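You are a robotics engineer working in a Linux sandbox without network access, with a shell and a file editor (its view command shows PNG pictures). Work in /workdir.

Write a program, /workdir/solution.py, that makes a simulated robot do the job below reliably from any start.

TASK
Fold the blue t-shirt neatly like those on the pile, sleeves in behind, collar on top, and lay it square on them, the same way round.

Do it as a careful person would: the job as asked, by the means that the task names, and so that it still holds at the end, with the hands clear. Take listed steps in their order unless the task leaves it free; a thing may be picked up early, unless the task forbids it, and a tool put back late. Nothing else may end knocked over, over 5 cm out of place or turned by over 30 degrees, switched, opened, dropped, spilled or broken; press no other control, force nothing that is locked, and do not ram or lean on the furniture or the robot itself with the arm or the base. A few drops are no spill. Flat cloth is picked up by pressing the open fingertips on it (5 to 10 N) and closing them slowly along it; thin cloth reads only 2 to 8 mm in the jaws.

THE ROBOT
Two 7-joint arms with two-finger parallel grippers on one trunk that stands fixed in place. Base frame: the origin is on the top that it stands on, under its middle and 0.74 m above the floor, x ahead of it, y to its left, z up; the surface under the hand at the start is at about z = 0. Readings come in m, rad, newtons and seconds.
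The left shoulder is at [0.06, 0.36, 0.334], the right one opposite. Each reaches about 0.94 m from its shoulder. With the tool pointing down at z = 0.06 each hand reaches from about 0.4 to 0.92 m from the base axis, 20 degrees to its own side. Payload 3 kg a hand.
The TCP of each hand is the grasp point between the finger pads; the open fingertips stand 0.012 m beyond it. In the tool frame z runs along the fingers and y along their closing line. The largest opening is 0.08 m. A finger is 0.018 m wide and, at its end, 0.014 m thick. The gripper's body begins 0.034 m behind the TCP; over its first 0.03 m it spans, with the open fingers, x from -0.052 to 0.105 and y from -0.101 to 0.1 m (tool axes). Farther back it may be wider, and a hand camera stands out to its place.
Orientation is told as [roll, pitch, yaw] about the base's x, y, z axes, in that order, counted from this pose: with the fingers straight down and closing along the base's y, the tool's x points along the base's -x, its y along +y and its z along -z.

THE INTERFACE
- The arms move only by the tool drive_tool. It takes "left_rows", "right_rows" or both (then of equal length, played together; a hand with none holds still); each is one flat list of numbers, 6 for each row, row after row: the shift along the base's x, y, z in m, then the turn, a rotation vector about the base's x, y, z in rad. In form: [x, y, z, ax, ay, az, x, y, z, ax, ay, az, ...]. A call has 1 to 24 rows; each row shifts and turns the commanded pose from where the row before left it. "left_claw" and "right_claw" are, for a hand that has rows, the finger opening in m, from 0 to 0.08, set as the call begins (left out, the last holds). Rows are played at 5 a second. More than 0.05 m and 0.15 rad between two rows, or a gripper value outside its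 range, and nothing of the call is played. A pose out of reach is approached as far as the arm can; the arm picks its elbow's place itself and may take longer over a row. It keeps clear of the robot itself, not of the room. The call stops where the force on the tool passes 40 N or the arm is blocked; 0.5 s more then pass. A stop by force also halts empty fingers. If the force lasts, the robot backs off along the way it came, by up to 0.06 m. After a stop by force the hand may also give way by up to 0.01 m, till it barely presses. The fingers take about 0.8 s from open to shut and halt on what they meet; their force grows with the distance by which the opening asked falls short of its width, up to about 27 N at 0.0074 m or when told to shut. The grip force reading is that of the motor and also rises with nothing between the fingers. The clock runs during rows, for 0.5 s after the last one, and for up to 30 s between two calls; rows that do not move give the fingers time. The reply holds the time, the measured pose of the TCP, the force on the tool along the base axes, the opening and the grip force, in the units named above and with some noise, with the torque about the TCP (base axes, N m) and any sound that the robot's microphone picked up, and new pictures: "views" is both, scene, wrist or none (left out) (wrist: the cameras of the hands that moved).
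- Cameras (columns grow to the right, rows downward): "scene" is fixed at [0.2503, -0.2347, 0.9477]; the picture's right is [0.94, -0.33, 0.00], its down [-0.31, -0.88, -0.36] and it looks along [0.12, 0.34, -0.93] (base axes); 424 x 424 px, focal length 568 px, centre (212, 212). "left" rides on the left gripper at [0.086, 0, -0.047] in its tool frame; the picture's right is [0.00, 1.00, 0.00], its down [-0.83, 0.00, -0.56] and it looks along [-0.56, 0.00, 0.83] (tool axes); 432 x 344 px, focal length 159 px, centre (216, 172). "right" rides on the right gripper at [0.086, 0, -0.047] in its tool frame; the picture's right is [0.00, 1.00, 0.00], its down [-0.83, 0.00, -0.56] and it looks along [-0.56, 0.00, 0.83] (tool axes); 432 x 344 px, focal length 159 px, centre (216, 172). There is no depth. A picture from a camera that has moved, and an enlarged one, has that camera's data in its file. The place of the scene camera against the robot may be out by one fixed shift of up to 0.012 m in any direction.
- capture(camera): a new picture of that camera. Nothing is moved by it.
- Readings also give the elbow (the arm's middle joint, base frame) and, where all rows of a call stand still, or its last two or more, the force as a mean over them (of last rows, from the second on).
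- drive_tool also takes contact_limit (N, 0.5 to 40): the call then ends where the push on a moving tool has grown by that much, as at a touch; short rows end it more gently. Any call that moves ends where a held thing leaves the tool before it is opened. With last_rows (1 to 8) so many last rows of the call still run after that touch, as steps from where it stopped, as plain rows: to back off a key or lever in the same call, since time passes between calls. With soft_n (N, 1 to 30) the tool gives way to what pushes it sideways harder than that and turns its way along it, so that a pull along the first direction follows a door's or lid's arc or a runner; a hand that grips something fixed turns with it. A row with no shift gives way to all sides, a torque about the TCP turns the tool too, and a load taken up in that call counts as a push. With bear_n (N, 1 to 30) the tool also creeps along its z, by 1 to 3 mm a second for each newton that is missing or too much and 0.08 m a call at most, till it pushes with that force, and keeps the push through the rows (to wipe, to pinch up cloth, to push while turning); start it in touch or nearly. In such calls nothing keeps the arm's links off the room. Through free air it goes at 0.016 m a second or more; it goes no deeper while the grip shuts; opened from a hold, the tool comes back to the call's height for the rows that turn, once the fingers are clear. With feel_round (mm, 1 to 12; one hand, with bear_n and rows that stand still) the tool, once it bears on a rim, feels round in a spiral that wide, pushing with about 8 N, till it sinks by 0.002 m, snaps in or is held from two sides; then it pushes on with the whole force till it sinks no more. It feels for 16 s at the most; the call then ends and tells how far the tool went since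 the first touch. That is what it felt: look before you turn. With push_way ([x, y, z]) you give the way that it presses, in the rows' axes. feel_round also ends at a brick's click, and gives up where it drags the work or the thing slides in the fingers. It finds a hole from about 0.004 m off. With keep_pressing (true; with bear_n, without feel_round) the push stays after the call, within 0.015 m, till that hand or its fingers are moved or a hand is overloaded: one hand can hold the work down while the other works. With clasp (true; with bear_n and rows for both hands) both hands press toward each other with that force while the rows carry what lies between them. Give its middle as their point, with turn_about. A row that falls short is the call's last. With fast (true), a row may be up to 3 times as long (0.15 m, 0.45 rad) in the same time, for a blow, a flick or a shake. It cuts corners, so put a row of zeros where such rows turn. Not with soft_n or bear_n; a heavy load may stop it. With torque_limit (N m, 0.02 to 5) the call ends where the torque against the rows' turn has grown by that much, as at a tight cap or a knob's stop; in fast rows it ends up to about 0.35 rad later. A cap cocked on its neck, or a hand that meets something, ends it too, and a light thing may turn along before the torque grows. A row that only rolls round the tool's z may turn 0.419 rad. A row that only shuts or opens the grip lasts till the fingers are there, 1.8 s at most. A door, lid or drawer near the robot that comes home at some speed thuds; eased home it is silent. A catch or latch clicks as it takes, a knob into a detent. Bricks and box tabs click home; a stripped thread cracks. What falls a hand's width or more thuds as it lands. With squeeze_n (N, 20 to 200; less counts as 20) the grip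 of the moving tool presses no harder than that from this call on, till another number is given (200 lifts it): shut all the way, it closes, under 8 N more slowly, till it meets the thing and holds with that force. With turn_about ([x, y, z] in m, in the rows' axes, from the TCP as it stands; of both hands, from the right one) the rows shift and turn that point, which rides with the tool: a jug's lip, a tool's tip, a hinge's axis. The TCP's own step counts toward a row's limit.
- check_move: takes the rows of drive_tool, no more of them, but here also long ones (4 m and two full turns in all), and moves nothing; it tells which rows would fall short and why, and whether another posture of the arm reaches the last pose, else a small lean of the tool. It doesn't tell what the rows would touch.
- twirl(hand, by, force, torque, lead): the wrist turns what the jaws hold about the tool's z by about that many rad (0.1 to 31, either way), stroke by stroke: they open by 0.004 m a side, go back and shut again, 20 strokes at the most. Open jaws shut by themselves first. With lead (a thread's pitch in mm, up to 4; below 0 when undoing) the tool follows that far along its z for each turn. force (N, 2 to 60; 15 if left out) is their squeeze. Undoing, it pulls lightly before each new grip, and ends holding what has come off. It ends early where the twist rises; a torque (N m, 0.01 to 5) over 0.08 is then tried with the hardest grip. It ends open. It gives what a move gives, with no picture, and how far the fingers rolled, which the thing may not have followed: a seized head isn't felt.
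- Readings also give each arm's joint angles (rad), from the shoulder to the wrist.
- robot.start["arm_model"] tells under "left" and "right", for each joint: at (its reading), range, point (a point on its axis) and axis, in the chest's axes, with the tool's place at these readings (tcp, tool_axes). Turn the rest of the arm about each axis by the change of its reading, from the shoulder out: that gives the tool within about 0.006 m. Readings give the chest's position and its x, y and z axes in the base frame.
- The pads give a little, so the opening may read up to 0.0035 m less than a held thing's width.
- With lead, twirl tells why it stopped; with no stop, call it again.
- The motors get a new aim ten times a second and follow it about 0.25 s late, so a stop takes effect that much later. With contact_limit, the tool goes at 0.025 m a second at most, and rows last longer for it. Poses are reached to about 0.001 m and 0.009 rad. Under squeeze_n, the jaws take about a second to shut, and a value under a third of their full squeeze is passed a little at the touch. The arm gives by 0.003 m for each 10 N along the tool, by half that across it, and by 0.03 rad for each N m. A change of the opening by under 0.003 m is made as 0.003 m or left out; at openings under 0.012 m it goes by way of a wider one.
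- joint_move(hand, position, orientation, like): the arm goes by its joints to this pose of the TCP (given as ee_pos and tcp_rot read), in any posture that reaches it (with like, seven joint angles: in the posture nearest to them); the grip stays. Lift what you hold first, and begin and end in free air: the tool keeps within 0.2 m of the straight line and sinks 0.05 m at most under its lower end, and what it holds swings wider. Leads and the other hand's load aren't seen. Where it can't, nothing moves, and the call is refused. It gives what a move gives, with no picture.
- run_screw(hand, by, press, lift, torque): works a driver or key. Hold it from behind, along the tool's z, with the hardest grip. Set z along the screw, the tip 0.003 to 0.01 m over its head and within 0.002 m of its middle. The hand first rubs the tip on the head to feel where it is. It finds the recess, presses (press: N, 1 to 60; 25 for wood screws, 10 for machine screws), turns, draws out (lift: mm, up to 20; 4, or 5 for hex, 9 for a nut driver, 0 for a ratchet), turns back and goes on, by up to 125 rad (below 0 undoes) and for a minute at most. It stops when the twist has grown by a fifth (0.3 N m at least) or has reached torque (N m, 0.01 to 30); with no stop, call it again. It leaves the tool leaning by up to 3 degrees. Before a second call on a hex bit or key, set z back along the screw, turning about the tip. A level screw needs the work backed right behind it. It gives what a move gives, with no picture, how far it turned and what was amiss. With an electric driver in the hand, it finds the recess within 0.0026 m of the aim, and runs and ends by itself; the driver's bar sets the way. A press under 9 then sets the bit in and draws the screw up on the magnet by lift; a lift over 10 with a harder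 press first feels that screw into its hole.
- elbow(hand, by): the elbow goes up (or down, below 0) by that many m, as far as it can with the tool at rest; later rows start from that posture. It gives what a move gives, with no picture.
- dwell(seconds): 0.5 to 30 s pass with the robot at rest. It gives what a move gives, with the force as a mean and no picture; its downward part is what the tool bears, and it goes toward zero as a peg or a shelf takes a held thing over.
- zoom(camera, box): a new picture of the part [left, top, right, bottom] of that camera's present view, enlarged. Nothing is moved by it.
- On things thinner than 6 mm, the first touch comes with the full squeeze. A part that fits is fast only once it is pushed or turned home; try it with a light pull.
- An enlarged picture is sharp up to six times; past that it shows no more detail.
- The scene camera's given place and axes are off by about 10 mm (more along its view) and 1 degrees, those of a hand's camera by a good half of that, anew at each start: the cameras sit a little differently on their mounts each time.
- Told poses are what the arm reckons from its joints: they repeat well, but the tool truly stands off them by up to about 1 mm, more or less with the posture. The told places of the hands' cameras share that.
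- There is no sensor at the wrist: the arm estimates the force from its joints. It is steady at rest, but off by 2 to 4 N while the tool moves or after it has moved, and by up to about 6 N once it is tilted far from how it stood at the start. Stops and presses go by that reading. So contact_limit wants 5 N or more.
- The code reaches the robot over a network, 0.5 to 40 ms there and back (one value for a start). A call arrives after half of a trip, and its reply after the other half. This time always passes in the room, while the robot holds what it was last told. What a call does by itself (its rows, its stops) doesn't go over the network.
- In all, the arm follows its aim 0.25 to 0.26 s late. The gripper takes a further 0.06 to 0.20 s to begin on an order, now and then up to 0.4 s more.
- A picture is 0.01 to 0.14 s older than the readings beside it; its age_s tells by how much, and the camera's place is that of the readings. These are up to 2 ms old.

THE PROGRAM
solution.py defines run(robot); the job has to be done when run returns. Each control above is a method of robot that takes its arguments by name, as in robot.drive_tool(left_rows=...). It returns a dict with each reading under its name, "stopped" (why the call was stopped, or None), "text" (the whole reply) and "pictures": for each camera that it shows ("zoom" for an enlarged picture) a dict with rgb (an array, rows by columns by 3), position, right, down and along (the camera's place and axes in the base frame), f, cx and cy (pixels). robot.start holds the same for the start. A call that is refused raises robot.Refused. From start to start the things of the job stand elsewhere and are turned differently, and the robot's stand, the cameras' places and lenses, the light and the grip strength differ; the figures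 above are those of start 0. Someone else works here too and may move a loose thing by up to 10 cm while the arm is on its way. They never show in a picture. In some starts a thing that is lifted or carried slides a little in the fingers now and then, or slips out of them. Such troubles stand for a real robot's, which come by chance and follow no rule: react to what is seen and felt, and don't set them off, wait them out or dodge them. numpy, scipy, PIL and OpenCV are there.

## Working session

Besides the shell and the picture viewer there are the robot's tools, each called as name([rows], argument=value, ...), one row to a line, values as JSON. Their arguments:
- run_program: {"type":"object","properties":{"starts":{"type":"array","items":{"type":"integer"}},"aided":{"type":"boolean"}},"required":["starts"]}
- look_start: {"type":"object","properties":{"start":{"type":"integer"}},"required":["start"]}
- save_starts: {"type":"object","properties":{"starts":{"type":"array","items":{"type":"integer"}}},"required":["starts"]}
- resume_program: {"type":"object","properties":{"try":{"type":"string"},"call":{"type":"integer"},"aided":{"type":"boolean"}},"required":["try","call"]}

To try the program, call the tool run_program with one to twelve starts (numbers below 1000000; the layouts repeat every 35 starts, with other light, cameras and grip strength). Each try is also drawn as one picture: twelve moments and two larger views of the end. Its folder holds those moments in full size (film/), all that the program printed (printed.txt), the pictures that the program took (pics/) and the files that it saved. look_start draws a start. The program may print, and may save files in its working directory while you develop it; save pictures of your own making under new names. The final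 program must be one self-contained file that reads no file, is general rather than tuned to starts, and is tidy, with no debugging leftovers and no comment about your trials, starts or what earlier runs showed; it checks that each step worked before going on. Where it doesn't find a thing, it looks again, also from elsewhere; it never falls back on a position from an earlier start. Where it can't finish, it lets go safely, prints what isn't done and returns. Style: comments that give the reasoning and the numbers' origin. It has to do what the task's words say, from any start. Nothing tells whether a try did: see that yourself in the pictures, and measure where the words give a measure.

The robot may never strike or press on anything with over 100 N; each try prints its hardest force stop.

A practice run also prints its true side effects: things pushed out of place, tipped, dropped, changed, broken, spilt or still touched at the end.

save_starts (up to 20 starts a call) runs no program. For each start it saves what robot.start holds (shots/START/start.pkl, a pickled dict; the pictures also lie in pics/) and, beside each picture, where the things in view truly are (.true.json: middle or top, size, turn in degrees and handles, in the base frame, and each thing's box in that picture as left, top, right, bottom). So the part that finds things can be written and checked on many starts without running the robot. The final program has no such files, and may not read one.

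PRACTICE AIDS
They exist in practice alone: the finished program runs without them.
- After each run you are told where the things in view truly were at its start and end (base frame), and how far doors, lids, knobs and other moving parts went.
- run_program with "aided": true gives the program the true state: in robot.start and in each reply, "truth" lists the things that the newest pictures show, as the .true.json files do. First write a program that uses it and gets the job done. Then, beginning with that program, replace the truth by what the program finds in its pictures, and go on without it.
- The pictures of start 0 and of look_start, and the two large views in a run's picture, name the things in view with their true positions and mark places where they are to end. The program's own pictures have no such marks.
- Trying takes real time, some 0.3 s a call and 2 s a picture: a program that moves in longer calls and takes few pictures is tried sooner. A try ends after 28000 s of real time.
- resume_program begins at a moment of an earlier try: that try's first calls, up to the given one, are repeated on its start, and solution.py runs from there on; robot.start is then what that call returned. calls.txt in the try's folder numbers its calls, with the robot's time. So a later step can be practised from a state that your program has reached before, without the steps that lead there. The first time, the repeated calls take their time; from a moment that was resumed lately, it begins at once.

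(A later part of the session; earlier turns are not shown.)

```bash
cd /workdir; cat src/c_vision.py
```

```text
# ---------------------------------------------------------------- pictures

CELL = 0.002                          # side of a cell of the table's map (m)
GRID = np.stack(np.meshgrid(np.arange(-0.1, 0.95, CELL), np.arange(-0.8, 0.8, CELL), indexing="ij"), -1)


def project(picture, points):
    rays = points - picture["position"]
    depth = np.maximum(rays @ picture["along"], 1e-6)
    return (picture["cx"] + picture["f"] * (rays @ picture["right"]) / depth - 0.5,
            picture["cy"] + picture["f"] * (rays @ picture["down"]) / depth - 0.5)


def cell_of(xy):
    return (np.asarray(xy) - GRID[0, 0]) / CELL


def sample(layer, xy):
    """The values of a map at places on the table."""
    return ndimage.map_coordinates(layer.astype(np.float32), np.moveaxis(cell_of(xy), -1, 0), order=1, mode="nearest")


def disc(radius):
    n = 2 * int(round(radius / CELL)) + 1
    return cv2.getStructuringElement(cv2.MORPH_ELLIPSE, (n, n))


def opened(mask, radius):
    return cv2.morphologyEx(mask.astype(np.uint8), cv2.MORPH_OPEN, disc(radius)) > 0


def grown(mask, radius):
    return cv2.dilate(mask.astype(np.uint8), disc(radius)) > 0


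def blobs(mask, least_area):
    """The connected parts of a mask, the largest first."""
    labels, count = ndimage.label(mask)
    areas = np.bincount(labels.ravel(), minlength=count + 1) * CELL ** 2
    return [labels == k for k in np.argsort(-areas) if k and areas[k] >= least_area]


def area(mask):
    return mask.sum() * CELL ** 2


def outline(mask):
    """A blob's border as points on the table, anticlockwise, a cell or so apart."""
    contours, _ = cv2.findContours(mask.astype(np.uint8), cv2.RETR_EXTERNAL, cv2.CHAIN_APPROX_NONE)
    points = GRID[0, 0] + max(contours, key=len)[:, 0, ::-1] * CELL
    return points if cv2.contourArea(points.astype(np.float32), oriented=True) > 0 else points[::-1]


class View:
    """A picture laid onto the level plane at height z, and what its colours show."""

    def __init__(self, picture, z=0.004):
        self.picture = picture
        u, v = project(picture, np.dstack([GRID, np.full(GRID.shape[:2], z)]))
        rows, columns = picture["rgb"].shape[:2]
        self.seen = (u >= 0) & (u <= columns - 1) & (v >= 0) & (v <= rows - 1)
        self.rgb = cv2.remap(picture["rgb"].astype(np.float32), u.astype(np.float32), v.astype(np.float32),
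                             cv2.INTER_LINEAR, borderMode=cv2.BORDER_REPLICATE)
        r, g, b = np.moveaxis(cv2.GaussianBlur(self.rgb, (0, 0), 0.7), -1, 0)
        # Blue against red reads 0.15 to 0.45 on the cloth, in light and shadow alike, and below -0.08 on
        # wood and floor. The grey robot and the cloth's blurred rim both read about 0, so such a
        # reading counts only right beside true blue.
        blueness = (b - r) / (b + r + 8)
        room = self.seen & (np.linalg.norm(GRID - MAST, axis=-1) > 0.075) & (GRID[..., 0] > 0.02)
        sure = opened(room & (blueness > 0.11) & (b > 0.9 * g), 0.002)
        blue = room & grown(sure, 0.006) & (blueness > -0.03)
        # Colour ratios are taken against the cloth's own, which cancels the camera's cast.
        ratios = np.log((np.dstack([g, g, r]) + 4) / (np.dstack([r, b, b]) + 4))
        ratios -= np.median(ratios[sure], 0) if sure.any() else 0.0
        # The print's red and yellow arcs are the warm band round its green one. The floor is just as
        # warm, and the band may reach a folded edge: so only bays and holes in the blue count.
        warm = ndimage.binary_fill_holes(~opened(~blue, 0.03)) & (ratios[..., 2] > 0.6)
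        green = opened(room & (ratios[..., 0] > 0.02) & (ratios[..., 1] > 0.17), 0.002)
        self.arcs = ndimage.binary_propagation(warm & grown(green, 0.008), mask=warm & grown(green, 0.034))
        self.bare = self.seen & (blueness < -0.05)
        self.cloth = ndimage.binary_fill_holes(blue | grown(self.arcs | green & grown(self.arcs, 0.02), 0.002))


class Table:
    """The table's far and right edges: the lines where the bright wood ends."""

    def __init__(self, view):
        bright = np.log(cv2.GaussianBlur(view.rgb[..., 1], (0, 0), 1.5) + 10)

        def step(normal, distances, stretch):
            """How much brighter it is just inside than just outside of each line."""
            points = distances[:, None, None] * normal + stretch[None, :, None] * left_of(normal)
            rise = sample(bright, points - 0.008 * normal) - sample(bright, points + 0.008 * normal)
            return (np.clip(rise, -0.5, 0.5) * sample(view.seen, points)).mean(1)

        distances, stretch = np.arange(0.3, 0.85, 0.004), np.arange(-0.35, 0.55, 0.01)
        angles = np.radians(np.arange(-70, 70.1, 1.0))
        steps = np.array([step(heading(a), distances, stretch) for a in angles])
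        steps = ndimage.uniform_filter1d(steps, 3, axis=1)
        i, j = np.unravel_index(steps.argmax(), steps.shape)
        self.sure = steps[i, j] > 0.15
        self.out, self.far = heading(angles[i]), distances[j]
        sides = step(-left_of(self.out), distances, np.arange(self.far - 0.25, self.far, 0.01))
        self.right = distances[sides.argmax()] if sides.max() > 0.2 else distances[-1]

    def beyond(self, xy):
        """How far a place lies off the table (below 0: on it)."""
        xy = np.asarray(xy)
        return np.maximum(xy @ self.out - self.far, -xy @ left_of(self.out) - self.right)


def rectangle(mask):
    """The smallest rectangle round a blob: a frame in its middle along its longer side, and its size."""
    middle, size, degrees = cv2.minAreaRect(outline(mask).astype(np.float32))
    longer = int(size[1] > size[0])
    return Frame(middle, np.radians(degrees) + longer * QUARTER), np.array([size[longer], size[1 - longer]]) + CELL


def find_pile(view, table):
    """The folded shirts: a frame in their middle that points from the collar to the fold, or None.

    They are the blue rectangle with the whole print on it; the print lies toward the fold."""
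    best = None
    for blob in blobs(opened(view.cloth & (table.beyond(GRID) < 0.04), 0.012), 0.025):
        frame, size = rectangle(blob)
        arc = blob & view.arcs
        misfit = np.abs(size - PILE_SIZE).max()
        if misfit < 0.04 and area(blob) > 0.8 * size.prod() and area(arc) > 0.001:
            if frame.local(GRID[arc].mean(0))[0] < 0:
                frame = Frame(frame.origin, wrap(frame.angle + np.pi))
            # The collar's two points are lost in the mask, so the middle is counted from the fold.
            frame = Frame(frame((size[0] - PILE_SIZE[0]) / 2), frame.angle)
            if best is None or misfit < best[0]:
                best = (misfit, frame)


class Eye:
    """The left hand's camera, looking straight down. Its told place and axes are some 5 mm and half
    a degree out, which would miss a corner; a few views of one landmark measure that error."""

    def __init__(self, arms):
        self.arms = arms
        self.error = np.zeros(6)      # a turn and a shift in the camera's own axes

    @staticmethod
    def over(xy, height, yaw=0.0, pitch=0.6):
        """The waypoint that puts the camera there. It looks 0.6 rad off the fingers: straight down at that pitch."""
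        tilt = wrist_toward(pitch * heading(yaw))
        position = at(xy, height) - turned_by(yaw, tilt).apply(TOOL_DOWN @ CAMERA_AT)
        return way(position, yaw, tilt)

    def facing(self, xy, height):
        """A waypoint with that place in the middle of what the fingers leave free of the picture."""
        out = xy - SHOULDER["left"]
        radius = np.clip(np.linalg.norm(out), 0.33, 0.53)
        return self.over(SHOULDER["left"] + radius * unit(out), height, bearing(out),
                         0.33 - np.arctan2(np.linalg.norm(out) - radius, height))

    def corrected(self, picture, error):
        axes = np.stack([picture[key] for key in ("right", "down", "along")], 1)
        true_axes = axes @ Rotation.from_rotvec(error[:3]).as_matrix()
        return dict(picture, position=picture["position"] + axes @ error[3:],
                    right=true_axes[:, 0], down=true_axes[:, 1], along=true_axes[:, 2])

    def picture(self, hand="left", region=None):
        """A picture, enlarged on the points of `region` if these are given."""
        robot = self.arms.robot
        picture = robot.capture(camera=hand)["pictures"][hand] if region is None else None
        if region is not None:
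            lens = robot.start["pictures"][hand]
            tool = self.arms.rotation[hand].as_matrix() @ TOOL_DOWN
            axes = tool @ CAMERA_AXES
            u, v = project(dict(lens, position=self.arms.position[hand] + tool @ CAMERA_AT,
                                right=axes[:, 0], down=axes[:, 1], along=axes[:, 2]), region)
            rows, columns = lens["rgb"].shape[:2]
            box = np.clip([u.min(), v.min(), u.max(), v.max()], [0, 0, 40, 40], [columns - 40, rows - 40, columns, rows])
            picture = robot.zoom(camera=hand, box=[int(b) for b in box])["pictures"]["zoom"]
        picture = {key: np.asarray(value) if isinstance(value, list) else value for key, value in picture.items()}
        return self.corrected(picture, self.error) if hand == "left" else picture

    def calibrate(self, sightings):
        """Sightings are pairs of a picture and the place where it shows the same point of the pile's top."""
        pixels = [project(picture, at(xy, PILE_TOP)) for picture, xy in sightings]

        def misfit(x):
            seen = [np.subtract(project(self.corrected(picture, x[:6]), at(x[6:], PILE_TOP)), pixel) / picture["f"]
                    for (picture, _), pixel in zip(sightings, pixels)]
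            # A sighting is good to 0.001 rad; the mount to 0.01 rad and 0.005 m.
            return np.r_[np.ravel(seen) / 0.001, x[:3] / 0.01, x[3:6] / 0.005]

        fit = least_squares(misfit, np.r_[np.zeros(6), np.median([xy for _, xy in sightings], 0)], loss="soft_l1", x_scale=0.01)
        self.error = fit.x[:6]
        log("calibration", fit.x.round(4))  # dev


def square(xy, half, z=0.0):
    return np.array([at(xy + half * np.array([i, j]), z) for i in (-1, 1) for j in (-1, 1)])


def chest_of(arcs):
    """A frame on the print that points away from the collar: the arcs are widest across the shirt and open downward."""
    found = blobs(arcs, 0.0035)     # the whole print covers 0.005 m2
    if not found:
        return None
    points = GRID[found[0]]
    middle = points.mean(0)
    frame = Frame(middle, bearing(np.linalg.svd(points - middle, full_matrices=False)[2][1]))
    a, b = frame.local(points).T
    return frame if np.mean(a * b ** 2) > 0 else Frame(middle, wrap(frame.angle + np.pi))


class Shirt:
    """The shirt as one view shows it, and the places on it that the steps need."""

    def __init__(self, view, mask):
        self.mask, self.arcs = mask, mask & view.arcs
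        self.cells, self.border = GRID[mask], outline(mask)
        self.middle = self.cells.mean(0)
        self.chest = chest_of(self.arcs)

    def inside(self, tip, radius):
        """The middle of the cloth near a point of its border."""
        return self.cells[distance(self.cells, tip) < radius].mean(0)

    def far_tips(self):
        """The two corners at a heap's ends. Of corners about equally far apart, those with more room from the mast win."""
        points = self.border
        outermost = points[(points @ heading(np.radians(np.arange(360)))).argmax(0)]
        votes = (distance(points[:, None], outermost[None]) < 0.006).sum(1)     # the degrees that the hull turns there
        near = distance(points[:, None], points[None]) < 0.012
        corners = points[(votes >= min(20, np.median(votes[votes > 0]) * 4)) & (votes == (near * votes).max(1))]
        room = distance(corners, MAST)
        merit = distance(corners[:, None], corners[None]) + 0.25 * (room[:, None] + room[None])
        ends = corners[list(np.unravel_index(merit.argmax(), merit.shape))]
        return dict(zip(HANDS, ends[np.argsort(-ends[:, 1])]))

    def corner(self, frame, end, side):
        """The corner at one end (+1, -1) of a frame and on one side of it."""
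        a, b = (frame.local(self.border) * [end, side]).T
        return self.border[np.argmax(np.where(a > a.max() - 0.09, a + b, -np.inf))]

    def near_hem(self):
        """The corners of the hem where it faces the robot: a straight edge as long as the shirt is wide. Or None."""
        for angle in np.radians([0, 25, -25]):
            corners = {hand: self.corner(Frame(self.middle, angle), -1, SIDE[hand]) for hand in HANDS}
            line = corners["left"] - corners["right"]
            edge = corners["right"] + np.linspace(0.1, 0.9, 17)[:, None] * line
            gaps = distance(edge[:, None], self.border[None]).min(1)
            if abs(np.linalg.norm(line) - 2 * HALF_WIDTH + 0.007) < 0.03 and gaps.max() < 0.025:
                return corners
        return None

    def is_laid_out(self):
        """Whether it lies face up at its full length, with the hem away from the robot."""
        if self.chest is None or not -1.0 < self.chest.angle < 1.9:
            return False
        a = self.chest.local(self.cells)[:, 0]
        return -0.15 < a.min() < -0.08 and a.max() > 0.24      # the print is 0.12 m below the collar

    def collar(self):
        """A frame at the top of the collar that points to the hem, counted from the collar's right point."""
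        a, b = self.chest.local(self.border).T
        left, right = (self.border[np.argmin(np.where(np.abs(s * b - 0.055) < 0.045, a, np.inf))] for s in (1, -1))
        frame = Frame(right + HALF_COLLAR * unit(left - right), bearing(left - right) - QUARTER)
        if abs(distance(left, right) - 2 * HALF_COLLAR) < 0.025 and abs(wrap(frame.angle - self.chest.angle)) < 0.4:
            return frame
        return Frame(self.chest(a.min()), self.chest.angle)

    def shoulder_point(self):
        """Where to pinch the shoulder on the right fold's line, and how far that is below the top of the collar."""
        collar = self.collar()
        a, b = collar.local(self.cells).T
        side = max(-FOLD, b[(a > 0.03) & (a < 0.07)].min() + 0.008)     # the edge, if it is folded there already
        down = a[np.abs(b - side) < 0.004].min() + 0.025
        return collar(down, side), down

    def hem_point(self, lying, flap):
        """A frame on the hem, `flap` from its right corner, pointing off the shirt."""
        right = self.corner(lying, 1, -1)
        a, b = (lying.local(self.border) - lying.local(right)).T
        edge = self.border[(np.abs(a) < 0.06) & (b > 0.03) & (np.abs(distance(self.border, right) - 0.076) < 0.012)]
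        if not len(edge):
            raise Trouble("the hem does not show")
        along = unit(edge.mean(0) - right)
        return Frame(right + flap * along, bearing(along) - QUARTER)

    def strip(self):
        """With the sides folded in: a frame at the top of the collar along the middle line, and the two edges
        as seen from it, every 2 cm from the shoulders to the hem. A sleeve's tip that peeps out does not shift the line."""
        frame = self.chest
        for _ in range(2):
            a, b = frame.local(self.cells).T
            along = np.arange(a.min() + 0.04, a.max() - 0.05, 0.02)
            edges = np.array([np.percentile(b[np.abs(a - k) < 0.005], [0, 100]) for k in along])
            smooth = ndimage.grey_opening(edges * [-1, 1], size=(5, 1), mode="nearest") * [-1, 1]
            slope, offset = np.polyfit(along, smooth.mean(1), 1)
            frame = Frame(frame(a.min(), offset + slope * a.min()), frame.angle + slope)
        return frame, edges - (offset + slope * along)[:, None]

    def is_strip(self):
        """Whether the sides are folded in evenly, to no more than the pile's width, with the print in the middle."""
        frame, edges = self.strip()
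        outward = edges * [-1, 1]
        return 0.055 < outward.min() and outward.max() < PILE_SIZE[1] / 2 + 0.006 and abs(frame.local(self.chest.origin)[1]) < 0.015
```

```bash
cd /workdir; cat src/d_plan.py
```

```text
# ---------------------------------------------------------------- where to work

def excess(v):
    """The cost of overstepping a limit by v metres, with a mild wish for 5 cm to spare."""
    return np.maximum(v, 0) ** 2 + 0.02 * np.maximum(v + 0.05, 0) ** 2


class Room:
    """The free part of the table, and the search for a place on it for each step."""

    ORIGINS = np.stack(np.meshgrid(np.arange(0.13, 0.5, 0.01), np.arange(-0.3, 0.15, 0.01)), -1).reshape(-1, 2)

    def __init__(self, table, pile):
        self.table, self.pile = table, pile

    def off_pile(self, xy):
        """How far a place is from the pile (below 0: on it)."""
        out = np.abs(self.pile.local(xy)) - PILE_SIZE / 2
        return np.linalg.norm(np.maximum(out, 0), axis=-1) + np.minimum(out.max(-1), 0)

    def clear(self, xy, gap):
        """The place, moved straight away from the pile as far as it takes to be `gap` off it."""
        nearest = self.pile(*np.clip(self.pile.local(xy), -PILE_SIZE / 2, PILE_SIZE / 2))
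        return xy + max(gap - distance(xy, nearest), 0.0) * unit(xy - nearest)

    def cloth(self, xy):
        """The cost of cloth lying there. The board under the pile shows 2 cm all round."""
        cost = excess(self.table.beyond(xy) + 0.005) + excess(0.025 - self.off_pile(xy))
        return cost + excess(0.11 - distance(xy, MAST)) + sum(excess(0.11 - distance(xy, s)) for s in SHOULDER.values())

    def patch(self, frame, start, end, half):
        """The mean cost of a rectangle of cloth."""
        return np.mean([self.cloth(frame(a, b)) for a in np.linspace(start, end, 4) for b in np.linspace(-half, half, 4)], 0)

    def hand(self, hand, xy, nearest=0.17, farthest=0.745):
        """The cost of a hand passing there; it can lean to come that near to its shoulder."""
        radius = distance(xy, SHOULDER[hand])
        across = np.minimum(0.2 - xy[..., 0], -SIDE[hand] * xy[..., 1])     # the forearm must clear the mast
        return 3 * (excess(nearest - radius) + excess(radius - farthest) + excess(0.18 - distance(xy, MAST))
                    + excess(0.3 - distance(xy, SHOULDER[OTHER[hand]])) + excess(across))

    def pinch(self, hand, xy):
        return self.hand(hand, xy, 0.225, 0.72) + 3 * (excess(self.table.beyond(xy) + 0.04) + excess(0.07 - self.off_pile(xy)))

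    def best(self, cost, angles, liked):
        """The frame with the least cost. `cost` gets a frame that stands for all origins at once."""
        found = []
        for angle in np.radians(angles):
            costs = cost(Frame(self.ORIGINS, angle)) + 3e-4 * (angle - np.radians(liked)) ** 2
            found.append((costs.min(), Frame(self.ORIGINS[costs.argmin()], angle)))
        return min(found, key=lambda pair: pair[0])

    def for_spreading(self):
        """The middle of the hem, pointing the way that the hands go on laying."""
        def cost(f):
            total = 4 * self.patch(f, 0.0, 0.12, 0.17) + 2 * self.patch(f, 0.12, 0.27, 0.2)
            for hand, s in SIDE.items():
                total += self.pinch(hand, f(0.0, s * 0.16))
                total += self.hand(hand, f(-0.06, s * 0.217)) + self.hand(hand, f(0.25, s * 0.217))
            return total
        return self.best(cost, range(-30, 31, 5), 0)[1]

    def at_hem(self, frame):
        """The cost of pinching the hem where a frame stands that points off the shirt."""
        return self.pinch("left", frame(0.0)) + 2 * excess(self.table.beyond(frame(0.02, -0.075)))

    def for_laying_flat(self):
        """The top of the collar, pointing to the hem.

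        Where the table is short, the hem may end on the pile or over the edge, to be drawn back later."""
        def cost(f, drawn):
            total = self.pinch("right", f(0.05, -FOLD)) + 6 * self.patch(f, 0.0, 0.22, HALF_WIDTH)
            total += 3 * excess(0.155 - distance(f(0.0), MAST)) + 0.3 * self.patch(f, 0.22, LENGTH, HALF_WIDTH)
            total += self.hand("right", f(0.05 - drawn, -FOLD), 0.23) + 0.1 * drawn ** 2
            total += self.at_hem(Frame(f(LENGTH - 0.02 - drawn, -FOLD), f.angle))
            for hand, s in SIDE.items():
                total += self.hand(hand, f(0.0, s * 0.15)) + self.hand(hand, f(LENGTH - 0.03, s * 0.15))
                total += 0.5 * self.cloth(f(0.15, s * 0.22))
            return total
        found = [self.best(lambda f: cost(f, drawn), range(-15, 46, 5), 0) for drawn in (0.0, 0.04, 0.08, 0.12)]
        return min(found, key=lambda pair: pair[0])[1]

    def for_drawing_in(self, shoulder, hem):
        """Where to pull the shoulder so that the hem, which trails behind it, comes onto free table."""
        steps = np.arange(-0.2, 0.011, 0.01)
        span = distance(shoulder, hem)

        def cost(place):
            line = Frame(place, bearing(hem - place))
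            trailing = Frame(line(min(span, distance(place, hem))), line.angle)
            return self.hand("right", place, 0.23) + 2 * self.at_hem(trailing) + 0.1 * distance(place, shoulder) ** 2
        return min((shoulder + [x, y] for x in steps for y in steps), key=cost)

    def for_strip(self):
        """The middle of the shirt with its sides folded in, pointing from the collar to the hem."""
        def cost(f):
            total = self.pinch("left", f(0.0, 0.07)) + self.pinch("right", f(0.0, -0.07))
            # With the hands close, the left wrist must keep from under the right forearm.
            forearm, wrist = (f(0.0, b) - SHOULDER["right"] for b in (-0.115, 0.115))
            total += 3 * excess(0.13 - (forearm[:, 0] * wrist[:, 1] - forearm[:, 1] * wrist[:, 0]) / distance(forearm, 0.0))
            total += 40 * self.patch(f, -0.225, 0.225, 0.1)
            for hand, s in SIDE.items():
                total += self.hand(hand, f(s * 0.2, 0.11), 0.21) + self.hand(hand, f(s * 0.2, -FOLD), 0.21)
                total += excess(0.06 - self.off_pile(f(s * 0.2, -FOLD)))
            return total
        return self.best(cost, range(0, 96, 5), 20)[1]
```

```bash
cd /workdir; cat src/e_job.py; cat src/z_dev.py src/x11.py
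```

```text
# ---------------------------------------------------------------- the job

PARK = {"left": way([0.45, 0.3, 0.4], -1.0, (0.0, 0.0)), "right": way([0.4, -0.55, 0.38], 0.3, (0.0, 0.0))}
LOOKOUTS = np.array([(0.5, 0.05), (0.45, 0.3), (0.45, -0.15)])
ROUNDS = 12                           # looks at the shirt, each with one step after it; four do when all goes well


class Job:
    def __init__(self, robot):
        self.robot = robot
        self.arms = Arms(robot)
        self.eye = Eye(self.arms)
        self.room = None
        self.misses = 0               # pinches in a row that caught nothing
        self.doubted = MAST           # where the shirt lay when it last seemed to have moved
        self.done = Counter()         # how often each step was carried through

    # ------------------------------------------------------------ looking

    def look_from(self, pose, region=None):
        """A picture from the left hand. The right one first goes out of its way, unless it holds the shirt."""
        arms = self.arms
        if not arms.holds("right") and distance(arms.position["right"], PARK["right"][:3]) > 0.02:
            arms.travel("right", PARK["right"])
        arms.travel("left", pose)
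        return self.eye.picture(region=region)

    def survey(self):
        """Finds the table and the pile, and measures the camera's error on the pile's print. The overview."""
        for xy in LOOKOUTS:
            overview = self.look_from(self.eye.over(xy, 0.6))
            table = Table(View(overview))
            pile = find_pile(View(overview, PILE_TOP), table)
            if pile:
                break
        else:
            raise Trouble("the pile was not found")
        sightings = []
        for xy, height, yaw in ((xy, 0.6, 0.0), ((0.38, 0.2), 0.5, -2.8), ((0.45, 0.3), 0.5, -1.4),
                                ((0.55, 0.3), 0.32, 0.0), ((0.55, 0.4), 0.52, 0.0)):
            picture = self.look_from(self.eye.over(xy, height, yaw), square(pile.origin, 0.17, PILE_TOP))
            arcs = View(picture, PILE_TOP).arcs & (np.abs(pile.local(GRID)) < 0.09).all(-1)
            if area(arcs) > 0.0035:
                sightings.append((picture, GRID[arcs].mean(0)))
        if len(sightings) >= 3:
            self.eye.calibrate(sightings)
        overview, picture = (self.eye.corrected(p, self.eye.error) for p in (overview, picture))
        table = Table(View(overview))
        self.room = Room(table, find_pile(View(picture, PILE_TOP), table) or pile)
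        log("pile", pile, self.room.pile, "table", table.far, np.degrees(bearing(table.out)), len(sightings))  # dev
        return overview

    def shirt_in(self, picture):
        """The largest piece of cloth beside the pile, or None."""
        view = View(picture)
        camera = picture["position"]
        above = camera[:2] + (GRID - camera[:2]) * (1 - PILE_TOP / camera[2])     # the pile also hides the table behind it
        free = (np.minimum(self.room.off_pile(GRID), self.room.off_pile(above)) > 0.012) & (self.room.table.beyond(GRID) < 0.04)
        found = blobs(opened(view.cloth & free, 0.003), 0.01)
        return Shirt(view, found[0]) if found else None

    def look_at(self, xy, half=0.31, height=0.52):
        picture = self.look_from(self.eye.facing(xy, height), square(xy, half))
        keep("look", picture)  # dev
        return self.shirt_in(picture)

    def find_shirt(self, xy):
        """The shirt, in the middle of a picture. It is looked for where it is expected, then all over the table."""
        lookouts = list(LOOKOUTS)
        for _ in range(3):
            shirt = None if xy is None else self.look_at(xy)
            if shirt and distance(shirt.middle, xy) < 0.08:
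                break
            while lookouts and not shirt:
                shirt = self.shirt_in(self.look_from(self.eye.over(lookouts.pop(0), 0.6)))
            if not shirt:
                break
            xy = shirt.middle
        return shirt

    def look_at_pile(self, z):
        middle = self.room.pile.origin
        picture = self.look_from(self.eye.facing(middle, 0.52), square(middle, 0.25, z))
        keep("pile" if z == PILE_TOP else "end", picture)  # dev
        return View(picture, z)

    def has_moved(self, shirt, hand, place):
        """Whether a hand that hovers over a place sees bare table well inside the shirt's outline."""
        picture = self.eye.picture(hand)
        keep("over" + hand[0], picture)  # dev
        plain = ~grown(~shirt.mask | shirt.arcs, 0.02)
        return area(View(picture).bare & plain & (distance(GRID, place) < 0.06)) > 0.002

    # ------------------------------------------------------------ handling

    def pinch(self, shirt, places, yaws, opening, low=0.014, over=0.16, splay=0.0):
        """Presses the open fingertips on the cloth and shuts them along it.

        They touch the table with the TCP at 0.013 m; `low` gives some 5 N on two layers."""
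        arms = self.arms
        mark(places.values())  # dev
        out, aside = {h: np.zeros(2) for h in places}, 0.0
        if len(places) == 2:          # hands that end close together come in from their own sides
            line = places["left"] - places["right"]
            out, aside = {h: SIDE[h] * unit(line) for h in HANDS}, max(0.17 - np.linalg.norm(line) / 2, 0.0)
        tilts = {h: level_jaws(h, places[h], yaws[h], wrist_toward(splay * out[h])) for h in places}
        arms.go({h: [way(at(places[h] + aside * out[h], 0.3), yaws[h], tilts[h]),
                     way(at(places[h], over)), way(at(places[h], 0.07))] for h in places}, step=0.09, claw=opening)
        if distance(shirt.middle, self.doubted) > 0.015 and any([self.has_moved(shirt, h, places[h]) for h in places]):
            self.doubted = shirt.middle
            raise Trouble("the shirt has moved")
        # A leaning finger touches with its corner, 0.009 m off its middle. After a miss it presses harder.
        lows = {h: low + 0.009 * np.linalg.norm(tilts[h]) - 0.0008 * min(self.misses, 2) for h in places}
        with suppress(Stopped):
            arms.go({h: [way(at(places[h], lows[h] + above)) for above in (0.022, 0.01, 0.005, 0.002, 0.0)] for h in places})
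        for _ in range(3):            # a stop by force halts the fingers, and eases the push
            with suppress(Stopped):
                arms.set_jaws(0.0, places)
                break
        self.misses += 1
        self.check_hold(places)
        self.misses = 0

    def check_hold(self, hands=HANDS):
        for hand in hands:
            if not self.arms.holds(hand):
                raise Trouble(f"the {hand} hand holds no cloth")

    def lift(self, height, spread=0.0, shift=0.0):
        held, apart = self.arms.position, unit(self.arms.span())
        self.arms.go({h: [way(at(held[h][:2] + SIDE[h] * spread * apart + shift, height))] for h in HANDS})
        self.check_hold()

    def stretch(self, span, pull):
        """Draws the hands apart to that span, or till the cloth pulls with `pull` newtons more. Half the span reached."""
        arms = self.arms
        more = (span - np.linalg.norm(arms.span())) / 2 * unit(arms.span())
        with suppress(Stopped):
            arms.go({h: [way(arms.position[h] + SIDE[h] * at(more, 0.0))] for h in HANDS}, step=0.02, contact_limit=pull)
        self.check_hold()
        return np.linalg.norm(arms.span()) / 2

    def let_go(self, onward, opening=0.03):
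        """Opens the jaws. The cloth's end stands upright in them, so they leave onward and stroke it down."""
        arms = self.arms
        snap(self, "laid")  # dev
        self.check_hold()
        arms.set_jaws(opening)
        ends = {h: arms.position[h][:2] + onward for h in HANDS}
        with suppress(Trouble):
            arms.go({h: [way(at(ends[h], arms.position[h][2] + 0.008))] for h in HANDS}, within=0.05)
        apart = max(0.13 - np.linalg.norm(arms.span()) / 2, 0.0) * unit(arms.span())
        arms.go({h: [way(arms.position[h] + 0.05 * UP), way(at(arms.position[h][:2] + SIDE[h] * apart, 0.25))] for h in HANDS},
                step=0.06, within=0.05)

    def put_down(self):
        """Sets down on the free table whatever the hands still hold, opens them and raises them."""
        arms = self.arms
        held = [h for h in HANDS if arms.holds(h)]
        if held and max(arms.position[h][2] for h in held) > 0.06:
            free = [h for h in HANDS if h not in held]
            middle = np.mean([arms.position[h][:2] for h in held], 0)
            frame = self.room.for_spreading()
            with suppress(Trouble):
                for hand in free:
                    arms.go({hand: [way(at(arms.position[hand], 0.3))]}, claw=0.08, within=0.1)
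                    arms.travel(hand, PARK[hand])
                arms.go({h: [way(at(arms.position[h][:2] - middle + frame(a), z)) for a, z in ((0.05, 0.4), (0.22, 0.09))]
                         for h in held}, within=0.1)
        with suppress(Trouble):
            arms.set_jaws(0.04)
            arms.go({h: [way(at(arms.position[h][:2], max(arms.position[h][2], 0.25)))] for h in HANDS}, within=0.1)

    def beside(self, hand, frame, half, along, height, forward=0.0, splay=0.0):
        """One hand's waypoint on a path side by side, with its wrist leaning forward and outward by these angles.

        Next to the pile the hand is tipped away from it, and then raised as far as it takes to clear table and pile."""
        s = SIDE[hand]
        place = frame(along, s * half)
        away = unit(place - self.room.pile.origin) * (self.room.off_pile(place) > 0.03)
        for tip in (0.0, 0.1, 0.2, 0.3):
            waypoint = way(at(place, height), wrist_yaw(hand, place, frame.angle - s * QUARTER),
                           wrist_toward(forward * frame.along + s * splay * frame.across + tip * away))
            points = underside(hand, waypoint)
            over_pile = self.room.off_pile(points) < 0.012
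            if not (over_pile & (points[:, 2] < PILE_TOP + 0.012)).any():
                break
        waypoint[2] += max(np.max(0.012 + PILE_TOP * over_pile - points[:, 2]), 0.0)
        return waypoint

    def abreast(self, frame, half, profile, step=0.045):
        """The hands go side by side, `half` off the frame's line, through a profile.

        On the way to its first point they circle their common middle, so that they keep their distance."""
        arms = self.arms
        paths = {h: [self.beside(h, frame, half, *point) for point in profile] for h in HANDS}
        angle = frame.angle + wrap(bearing(arms.span()) - QUARTER - frame.angle)
        begin = np.r_[(arms.position["left"] + arms.position["right"]) / 2, angle, np.linalg.norm(arms.span()) / 2]
        end = np.r_[frame(profile[0][0]), profile[0][1], frame.angle, half]
        for h in HANDS:
            arc = []
            for part in np.linspace(0, 1, 2 + int(abs(frame.angle - angle) / 0.35))[1:-1]:
                x, y, z, turned, reach = begin + part * (end - begin)
                arc.append(self.beside(h, Frame((x, y), turned), reach, 0.0, z, *profile[0][2:]))
                arc[-1][3] = arms.yaw[h] + part * (paths[h][0][3] - arms.yaw[h])
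            paths[h] = arc + paths[h]
        arms.go(paths, step)
        self.check_hold()

    # ------------------------------------------------------------ the steps; each tells where it left the shirt

    def spread(self, shirt):
        """Takes the heap by its two ends, lets it fall open between the hands and lays it down, lower edge first."""
        frame = self.room.for_spreading()
        tips = {h: self.room.clear(shirt.inside(tip, 0.023), 0.068) for h, tip in shirt.far_tips().items()}
        yaws = yaws_for(tips)
        yaws["left"] += 0.85
        self.pinch(shirt, tips, yaws, 0.048, low=0.0148, over=0.2)
        self.lift(0.22, 0.012, 0.3 * (frame(0.05) - (tips["left"] + tips["right"]) / 2))
        self.abreast(frame, max(np.linalg.norm(self.arms.span()) / 2, 0.15), [(-0.02, 0.43)], step=0.05)
        half = self.stretch(0.44, 10.0)
        self.abreast(frame, half, [(-0.075, 0.37), (-0.04, 0.29), (0.15, 0.115), (0.245, 0.03)], step=0.05)
        self.let_go(0.015 * frame.along, 0.035)
        return frame(0.14)

    def lay_flat(self, shirt):
        """Takes the hem by its corners and draws the shirt out away from the robot, which turns it over."""
        corners = shirt.near_hem()
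        hem = Frame(corners["right"], bearing(corners["left"] - corners["right"]) - QUARTER)
        inward, sideways, opening, half = V["hem"]
        places = {h: corners[h] + inward * hem.along - sideways * SIDE[h] * hem.across for h in HANDS}
        yaws = {h: wrist_yaw(h, places[h], hem.angle - SIDE[h] * V["hemyaw"]) for h in HANDS}
        frame = self.room.for_laying_flat()
        log("hem", hem, distance(corners["left"], corners["right"]), "flat", frame)  # dev
        self.pinch(shirt, places, yaws, opening)
        self.lift(0.2, 0.0, 0.08 * hem.along)
        self.abreast(frame, half, [(0.05, 0.5), (-0.035, 0.48), (-0.02, 0.43), (LENGTH - 0.105, 0.09, 0.275), (LENGTH - 0.04, 0.03, 0.55)])
        self.let_go(0.035 * frame.along)
        return frame(0.2)

    def take_fold_line(self, shirt):
        """The right hand pinches the shoulder and draws the shirt in; the left one looks and pinches the hem.

        Tells how long the cloth is between them."""
        arms = self.arms
        shoulder, down = shirt.shoulder_point()
        places = {"right": shoulder, "left": shoulder + (LENGTH - down - 0.03) * shirt.chest.along}
        folded = self.done[self.fold_sides] and shirt.chest.local(shirt.corner(shirt.chest, 1, -1))[1] > -0.11
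        drawn = self.room.for_drawing_in(shoulder, places["left"])
        arms.travel("left", PARK["left"])
        self.pinch(shirt, {"right": shoulder}, yaws_for(places), V["open3"][0])
        line = Frame(drawn, bearing(places["left"] - drawn))
        arms.go({"right": [way(at(shoulder + 0.3 * (drawn - shoulder), 0.035), tilt=(0.0, 0.0)),
                           way(at(drawn, 0.045), wrist_yaw("right", drawn, line.angle))]}, step=0.03, within=0.06)
        for inset in V["insets"]:
            self.check_hold(["right"])
            try:
                shirt = self.look_at(line(0.33), 0.19, 0.42)
                if not shirt:
                    raise Trouble("the hem does not show")
                places = {"right": arms.position["right"][:2], "left": shirt.hem_point(line, 0.008 if folded else V["flap"])(-inset)}
                log("span", round(LENGTH - down - inset, 3), distance(places["left"], places["right"]).round(3), "folded", folded)  # dev
                self.pinch(shirt, {"left": places["left"]}, yaws_for(places), V["open3"][1], V["low3"])
                if arms.opening["left"] < 0.0026 and inset != V["insets"][-1]:
                    raise Trouble("only one layer of the hem is caught")
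                arms.go({"left": [way(at(places["left"], 0.05))]})
                self.check_hold()
                return LENGTH - down - inset
            except Trouble as trouble:  # dev
                log("TROUBLE", trouble)  # dev
                if inset == V["insets"][-1]:
                    raise
                arms.set_jaws(0.05, ["left"])
                arms.go({"left": [way(at(arms.position["left"][:2], 0.3))]}, within=0.1)

    def fold_sides(self, shirt):
        """Hangs the shirt from the line of its right fold, so that the right side drops behind. Laid down
        left edge first, out and back again, it comes to lie on both its sides."""
        frame = self.room.for_strip()
        span = self.take_fold_line(shirt)
        apart = unit(self.arms.span())
        self.lift(0.15, 0.003, 0.03 * (apart + left_of(apart)))
        sweep = Frame(frame(0.2 - span / 2, -FOLD), frame.angle - QUARTER)
        w = V["width"]
        self.abreast(sweep, np.linalg.norm(self.arms.span()) / 2, [(0.16 - w, 0.38)])
        half = self.stretch(span + V["taut"], 6.0)
        log("strip at", frame, "half", round(half, 3))  # dev
        snap(self, "hang")  # dev
        self.abreast(sweep, half, [(0.15 - w, 0.33), (-w - 0.023, w - 0.002)] + V["clay"](w), step=0.035)
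        self.let_go(0.015 * sweep.along, 0.025)
        return frame.origin

    def stack(self, shirt):
        """Hangs the strip from its middle, so that the lower half drops behind, and lays it onto the pile, collar first."""
        self.room.pile = find_pile(self.look_at_pile(PILE_TOP), self.room.table) or self.room.pile
        pile = self.room.pile
        strip, edges = shirt.strip()
        log("strip", strip, "print", strip.local(shirt.chest.origin), "edges", *edges[::3], "pile", pile)  # dev
        half, splay = 0.048, 0.33
        places = {h: strip(0.226, s * (half - 0.001)) for h, s in SIDE.items()}
        self.pinch(shirt, places, yaws_for(places), 0.06, splay=splay)
        self.lift(0.08)
        self.lift(PILE_TOP + 0.27, 0.001)
        roll = V["roll"]
        half += 0.006 * (roll - splay)
        self.abreast(pile, half, [(-0.12, PILE_TOP + 0.25, 0.0, roll)], step=0.04)
        snap(self, "hang")  # dev
        for height, tilt in [(0.03, 0.4)] + [(h, 0.0) for h in np.arange(0.03, 0.1, 0.01)]:
            last = (0.093 - 0.6 * (height - 0.03), PILE_TOP + height, tilt, splay)
            if self.arms.reaches("right", self.beside("right", pile, half, *last)):
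                break
        log("last", last)  # dev
        self.abreast(pile, half, [(-0.12, PILE_TOP + 0.215, 0.0, roll), (-0.045, PILE_TOP + 0.155, 0.0, roll),
                                  (last[0] - 0.035, last[1] + 0.03, tilt / 2, splay), last], step=0.03)
        with suppress(Trouble):
            self.let_go(0.02 * pile.along)

    def flaws(self):
        """What is amiss with the shirt on the pile."""
        pile = self.room.pile
        view = self.look_at_pile(PILE_TOP + 0.012)
        found = blobs(opened(view.cloth & (self.room.off_pile(GRID) < 0.1), 0.003), 0.02)
        top = Shirt(view, found[0]) if found else None
        if not top or not top.chest:
            return ["its front does not show on the pile"]
        out = (np.abs(pile.local(top.border)) - PILE_SIZE / 2).max()
        along, across = pile.local(top.chest.origin)
        log("end out", out.round(3), "print", round(along, 3), round(across, 3), np.degrees(top.chest.angle - pile.angle).round())  # dev
        checks = ((out > 0.018, f"it sticks out over the pile by {out:.3f} m"),
                  (max(abs(along - 0.01), abs(across)) > 0.025, "it lies off the pile's middle"),
                  (abs(wrap(top.chest.angle - pile.angle)) > 0.2, "it lies askew"))
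        return [flaw for amiss, flaw in checks if amiss]

    def next_step(self, shirt):
        if shirt.is_laid_out():
            return self.stack if shirt.is_strip() or self.done[self.fold_sides] >= 2 else self.fold_sides
        return self.lay_flat if shirt.near_hem() else self.spread

    def do(self):
        """Looks at the shirt and takes it one step further, till it lies on the pile. Tells what is amiss then."""
        shirt = self.shirt_in(self.survey())
        place = shirt.middle if shirt else None
        for _ in range(ROUNDS):
            shirt = self.find_shirt(place)
            if not shirt:
                return ["the shirt was not found"]
            step = self.next_step(shirt)
            if self.done[step] >= V["tries"]:
                break
            stage(step.__name__)  # dev
            try:
                place = step(shirt)
                self.done[step] += 1
            except Trouble as trouble:
                print(f"{step.__name__}: {trouble}; looking again")
                log("TROUBLE", trouble); snap(self, "trouble")  # dev
                self.put_down()
                place = shirt.middle
            if place is None:
                return self.flaws()
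        return ["the shirt is not folded"]


def run(robot):
    job = Job(robot)
    try:
        amiss = job.do()
    except (Trouble, robot.Refused) as trouble:
        amiss = [str(trouble)]
        job.put_down()
    last_look(job)  # dev
    with suppress(Trouble, robot.Refused):
        for hand in ("right", "left"):
            job.arms.travel(hand, PARK[hand])
    print("Not done: " + "; ".join(amiss) if amiss else "The shirt lies folded on the pile.")


import os, time, json, pickle
np.set_printoptions(precision=3,suppress=True,linewidth=200)
_LOG=open('log.txt','a'); _T0=time.time()
try: START=int(os.getcwd().split('start')[-1].split('_')[0])
except ValueError: START=-1
def log(*a): print(*a,file=_LOG,flush=True)
def log_move(arms,r):
    log(f"[{time.time()-_T0:5.0f} {r['clock']:5.1f}]",(r['stopped'] or '')[:60],*[f"| {h[0]} {arms.position[h]} y{np.degrees(arms.yaw[h]):.0f} F{arms.force[h].round(1)} o{arms.opening[h]*1000:.1f}" for h in HANDS],*[f"# {np.round(r[h+'_joint angles'],1)} s{(np.array(r[h+'_elbow'])[:2]-SHOULDER[h])@left_of(unit(arms.position[h][:2]-SHOULDER[h])):.2f}" for h in HANDS])
    if 'short' in r['text']: log('   TEXT',[l.replace('out of reach, approached as far as the arm can','') for l in r['text'].split('\n') if 'short' in l])
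_S=dict(name='0',n={},look=None)
def _save(tag,p):
    k=_S['n'][tag]=_S['n'].get(tag,0)+1; tag+='_'*(k-1); pickle.dump(p,open(f'k_{tag}.pkl','wb')); return tag
def keep(tag,p):
    if tag=='look':
        _S['look']=p
        if _S['name']=='3' and _S.get('pinched')==1: _S['tag']=_save('flat2',p)
    else: _save(tag if tag in('pile','end') else _S['name']+tag,p)
def stage(name):
    _S['name'],t=dict(spread=('1','heap'),lay_flat=('2','s1'),fold_sides=('3','flat'),stack=('4','strip'),unstack=('5','packet'))[name]
    _S['tag']=_save(t,_S['look']); _S['pinched']=0; log('STAGE',name)
def mark(pts):
    _S['pinched']=_S.get('pinched',0)+1
    pickle.dump(dict(_S['look'],marks=np.array(list(pts))),open(f"k_{_S['tag']}.pkl",'wb'))
def snap(j,tag):
    if tag=='laid' and _S['name'] in '12': return
    for c in HANDS: keep(tag+c[0],j.eye.picture(c))
def last_look(j):
    if not j.room: return
    p=j.room.pile; _save('pose',(p.origin,p.angle))
    r=j.robot.capture(camera='left')
    if 'truth' in r: _save('truth',r['truth'])
    with suppress(Trouble): _save('side',j.look_from(j.eye.over(p.origin+[0.06,-0.24],0.2,1.2,0.0),square(p.origin,0.16,0.05)))
LOW=lambda w:[(0.025-w,0.115,0.15),(-0.11,0.065,0.4),(-0.07,0.045,0.4),(0.0,0.033,0.3)]
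V=dict(hem=(0.008,0.012,0.034,0.15),hemyaw=0.785,flap=0.078,width=0.169,taut=0.01,clay=LOW,insets=(0.035,0.05,0.06),open3=(0.04,0.05),low3=0.0135,tries=2)
V['roll']=(0.33,0.6,0.85)[(START//35)%3]
if (START//105)%2: V['hem']=(0.006,0.012,0.032,0.153)
```

```bash
cd /workdir; python3 ev.py 018 | cut -c1-130; cat t12.py; cat v.py; python3 t12.py 420 018:1357:flat 018:1357:flat2 018:1357:strip 018:1357:flat_ 018:1306:flat 018:1306:flat2 018:1306:flat2_ 018:1306:flat_; ls runs/018_start1357 runs/018_start1306
```

```text
start lay | strip w  print coll | pic: L   W  left right fold coll | Wfold Wcoll | print a  b ang | true: mid a b z top  neck a b 
 1270 10 |  158    0   -4 |  229  188   94  -92  121 -106 |  170  188 |   10    6   -1 |    8   -1   62   85 -101    4 (-103,-75) 
 1277 17 |  157    2   -2 |  225  187   94  -91  113 -110 |  165  186 |    6    3    0 |    1    0   63   85 -106   -1 (-95,-90) (
 1306 11 |  166   -6    4 |  224  187   95  -90  115 -107 |  181  184 |   11   -4   -7 |    6    0   63   87 -101    2 (99,-85) (9
 1324 29 |  154    3    7 |  225  176   87  -87  119 -103 |  166  176 |   24    3   -4 |   11   -2   63   85  -94    7 (-102,-76) 
 1333  3 |  160   -4   -3 |  227  177   88  -87  116 -108 |  170  177 |   11   -1   -1 |    7   -1   64   89 -101    2 (-107,-76) 
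 1357 27 |  180  -26   15 |  226  207  112  -93  117 -107 |  192  203 |   19  -25   -5 |    7    6   61   85  -96   -3 (94,-96) (1
 1373  8 |  172   -9  -11 |  231  210  108 -100  113 -115 |  175  210 |   14   -7   -1 |    2    3   60   81 -109   -7 (-104,-86) 
 1385 20 |  163   -4  -10 |  228  197  100  -96  117 -109 |  165  197 |   10   -1   -4 |    5    1   63   85 -105   -6 (-99,-93) (
 1414 14 |  153    1    7 |  226  182   94  -86  116 -109 |  164  182 |   13    9   -5 |    3    3   63   84  -99   17 (95,-78) (9
 1421 21 |  147    0   16 |  230  179   91  -86  130  -98 |  163  179 |   20    6   -1 |   17    3   65   88  -90   15 (-91,-74) (
 1435  0 |  152    2    3 |  228  181   92  -87  116 -110 |  163  180 |    9   11   -3 |    4    2   66   91 -107   16 (-103,-84) 
 1459 24 |  172   -9   -8 |  227  188   90  -96  116 -109 |  176  188 |    8   -6   -2 |    8   -3   64   87  -97   -9 (-95,-92) (
 mean    |  161   -4    1 |  227  188   95  -91  117 -108 |  171  188 |   13   -0   -3 |    7    1   63   86 -100    3
 sd      |    9    8    9 |    2   11    7    4    4    4 |    8   10 |    5    9    2 |    4    2    2    2    5    9
exec(open('v.py').read().split("if __name__")[0])
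ims=[];lab=[]
for a in sys.argv[2:]:
    run,s,t=a.split(':'); im=tile(kept(run,s),t,int(sys.argv[1])); ims.append(np.pad(im,((0,int(sys.argv[1])-im.shape[0]),(0,0),(0,0)))[:int(sys.argv[1])]); lab.append(s+' '+t)
sheet(ims,'/tmp/a.png',4,1,lab)
"""v.py RUN tag[,tag] [starts] : ortho views (tags heap s1 flat strip end) or raw pictures"""
import sys,pickle
exec(open('t4.py').read().split('import time')[0])
def kept(run,s):
    d=f'runs/{run}_start{s}'
    if os.path.exists(d+'/kept.pkl'): return pickle.load(open(d+'/kept.pkl','rb'))
    K={f.split('/k_')[1][:-4]:pickle.load(open(f,'rb')) for f in glob.glob(d+'/k_*.pkl')}
    if 'pile' in K: K['pilepic']=K.pop('pile')
    if 'pose' in K: K['pile']=K['pose']
    return K
def ortho(p,c,ang,half,n,z=0.004,gamma=0.65):
    F=Frame(c,ang); a,b=np.meshgrid(np.linspace(half,-half,n),np.linspace(half,-half,n),indexing='ij')
    Q=F(a,0*a)+np.multiply.outer(b,F.across); u,v=project(p,np.dstack([Q,0*a+z]))
    im=cv2.remap(p['rgb'],u.astype('f4'),v.astype('f4'),cv2.INTER_CUBIC); im=(255*(im/255.)**gamma).astype('u1')
    return im,lambda q:tuple(int(round(x)) for x in ((half-F.local(q))/(2*half)*(n-1))[::-1])
def tile(K,tag,n):
    if tag not in K: return np.zeros((n,n,3),'u1')
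    p=K[tag]
    if tag.rstrip('0123456789_') in('heap','s','flat','strip','end'):
        if tag.startswith('end'):
            c,ang=K['pile']; im,px=ortho(p,c,ang,.17,n,.058); F=Frame(c,ang)
            cv2.polylines(im,[np.array([px(F(i*.1145,j*.0945)) for i,j in((1,1),(1,-1),(-1,-1),(-1,1))])],True,(0,255,0),1); return im
        m=View(p).cloth
        if 'pile' in K: m=m&(distance(GRID,K['pile'][0])>.16)
        m=blobs(m,.005); c=GRID[m[0]].mean(0) if m else np.array([.35,0])
        im,px=ortho(p,c,0,.17 if tag=='heap' else .29,n)
        for q in p.get('marks',[]): cv2.circle(im,px(q),3,(255,0,0),-1)
        return im
    im=(255*(p['rgb']/255.)**.7).astype('u1'); return cv2.resize(im,(n,int(n*im.shape[0]/im.shape[1])),interpolation=cv2.INTER_AREA)
if __name__=='__main__':
    run=sys.argv[1]; tags=sys.argv[2].split(',')
    starts=sys.argv[3].split(',') if len(sys.argv)>3 and sys.argv[3]!='all' else sorted((d.split('start')[1] for d in glob.glob(f'runs/{run}_start*')),key=int)
    n=int(sys.argv[4]) if len(sys.argv)>4 else 320
    ims=[];lab=[]
    for s in starts:
        try: K=kept(run,s)
        except Exception: continue
        for t in tags:
            if t in K or len(tags)>1: ims.append(tile(K,t,n)); lab.append(f'{s} {t}')
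    sheet(ims,'/tmp/a.png',int(sys.argv[5]) if len(sys.argv)>5 else 4 if len(tags) in(1,2,4) else len(tags),1,lab)
runs/018_start1306:
calls.txt
film
film.png
k_1overl.pkl
k_1overr.pkl
k_2overl.pkl
k_2overr.pkl
k_3hangl.pkl
k_3hangl_.pkl
k_3hangr.pkl
k_3hangr_.pkl
k_3laidl.pkl
k_3laidl_.pkl
k_3laidr.pkl
k_3laidr_.pkl
k_3overl.pkl
k_3overl_.pkl
k_3overl__.pkl
k_3overr.pkl
k_3overr_.pkl
k_4hangl.pkl
k_4hangr.pkl
k_4laidl.pkl
k_4laidr.pkl
k_4overl.pkl
k_4overr.pkl
k_end.pkl
k_flat.pkl
k_flat2.pkl
k_flat2_.pkl
k_flat_.pkl
k_heap.pkl
k_pile.pkl
k_pose.pkl
k_s1.pkl
k_side.pkl
k_strip.pkl
k_truth.pkl
log.txt
pics
printed.txt
solution.py

runs/018_start1357:
calls.txt
film
film.png
k_1overl.pkl
k_1overr.pkl
k_2overl.pkl
k_2overr.pkl
k_3hangl.pkl
k_3hangl_.pkl
k_3hangr.pkl
k_3hangr_.pkl
k_3laidl.pkl
k_3laidl_.pkl
k_3laidr.pkl
k_3laidr_.pkl
k_3overl.pkl
k_3overl_.pkl
k_3overr.pkl
k_3overr_.pkl
k_4hangl.pkl
k_4hangr.pkl
k_4laidl.pkl
k_4laidr.pkl
k_4overl.pkl
k_4overr.pkl
k_end.pkl
k_flat.pkl
k_flat2.pkl
k_flat2_.pkl
k_flat_.pkl
k_heap.pkl
k_pile.pkl
k_pose.pkl
k_s1.pkl
k_side.pkl
k_strip.pkl
k_truth.pkl
log.txt
pics
printed.txt
solution.py
```

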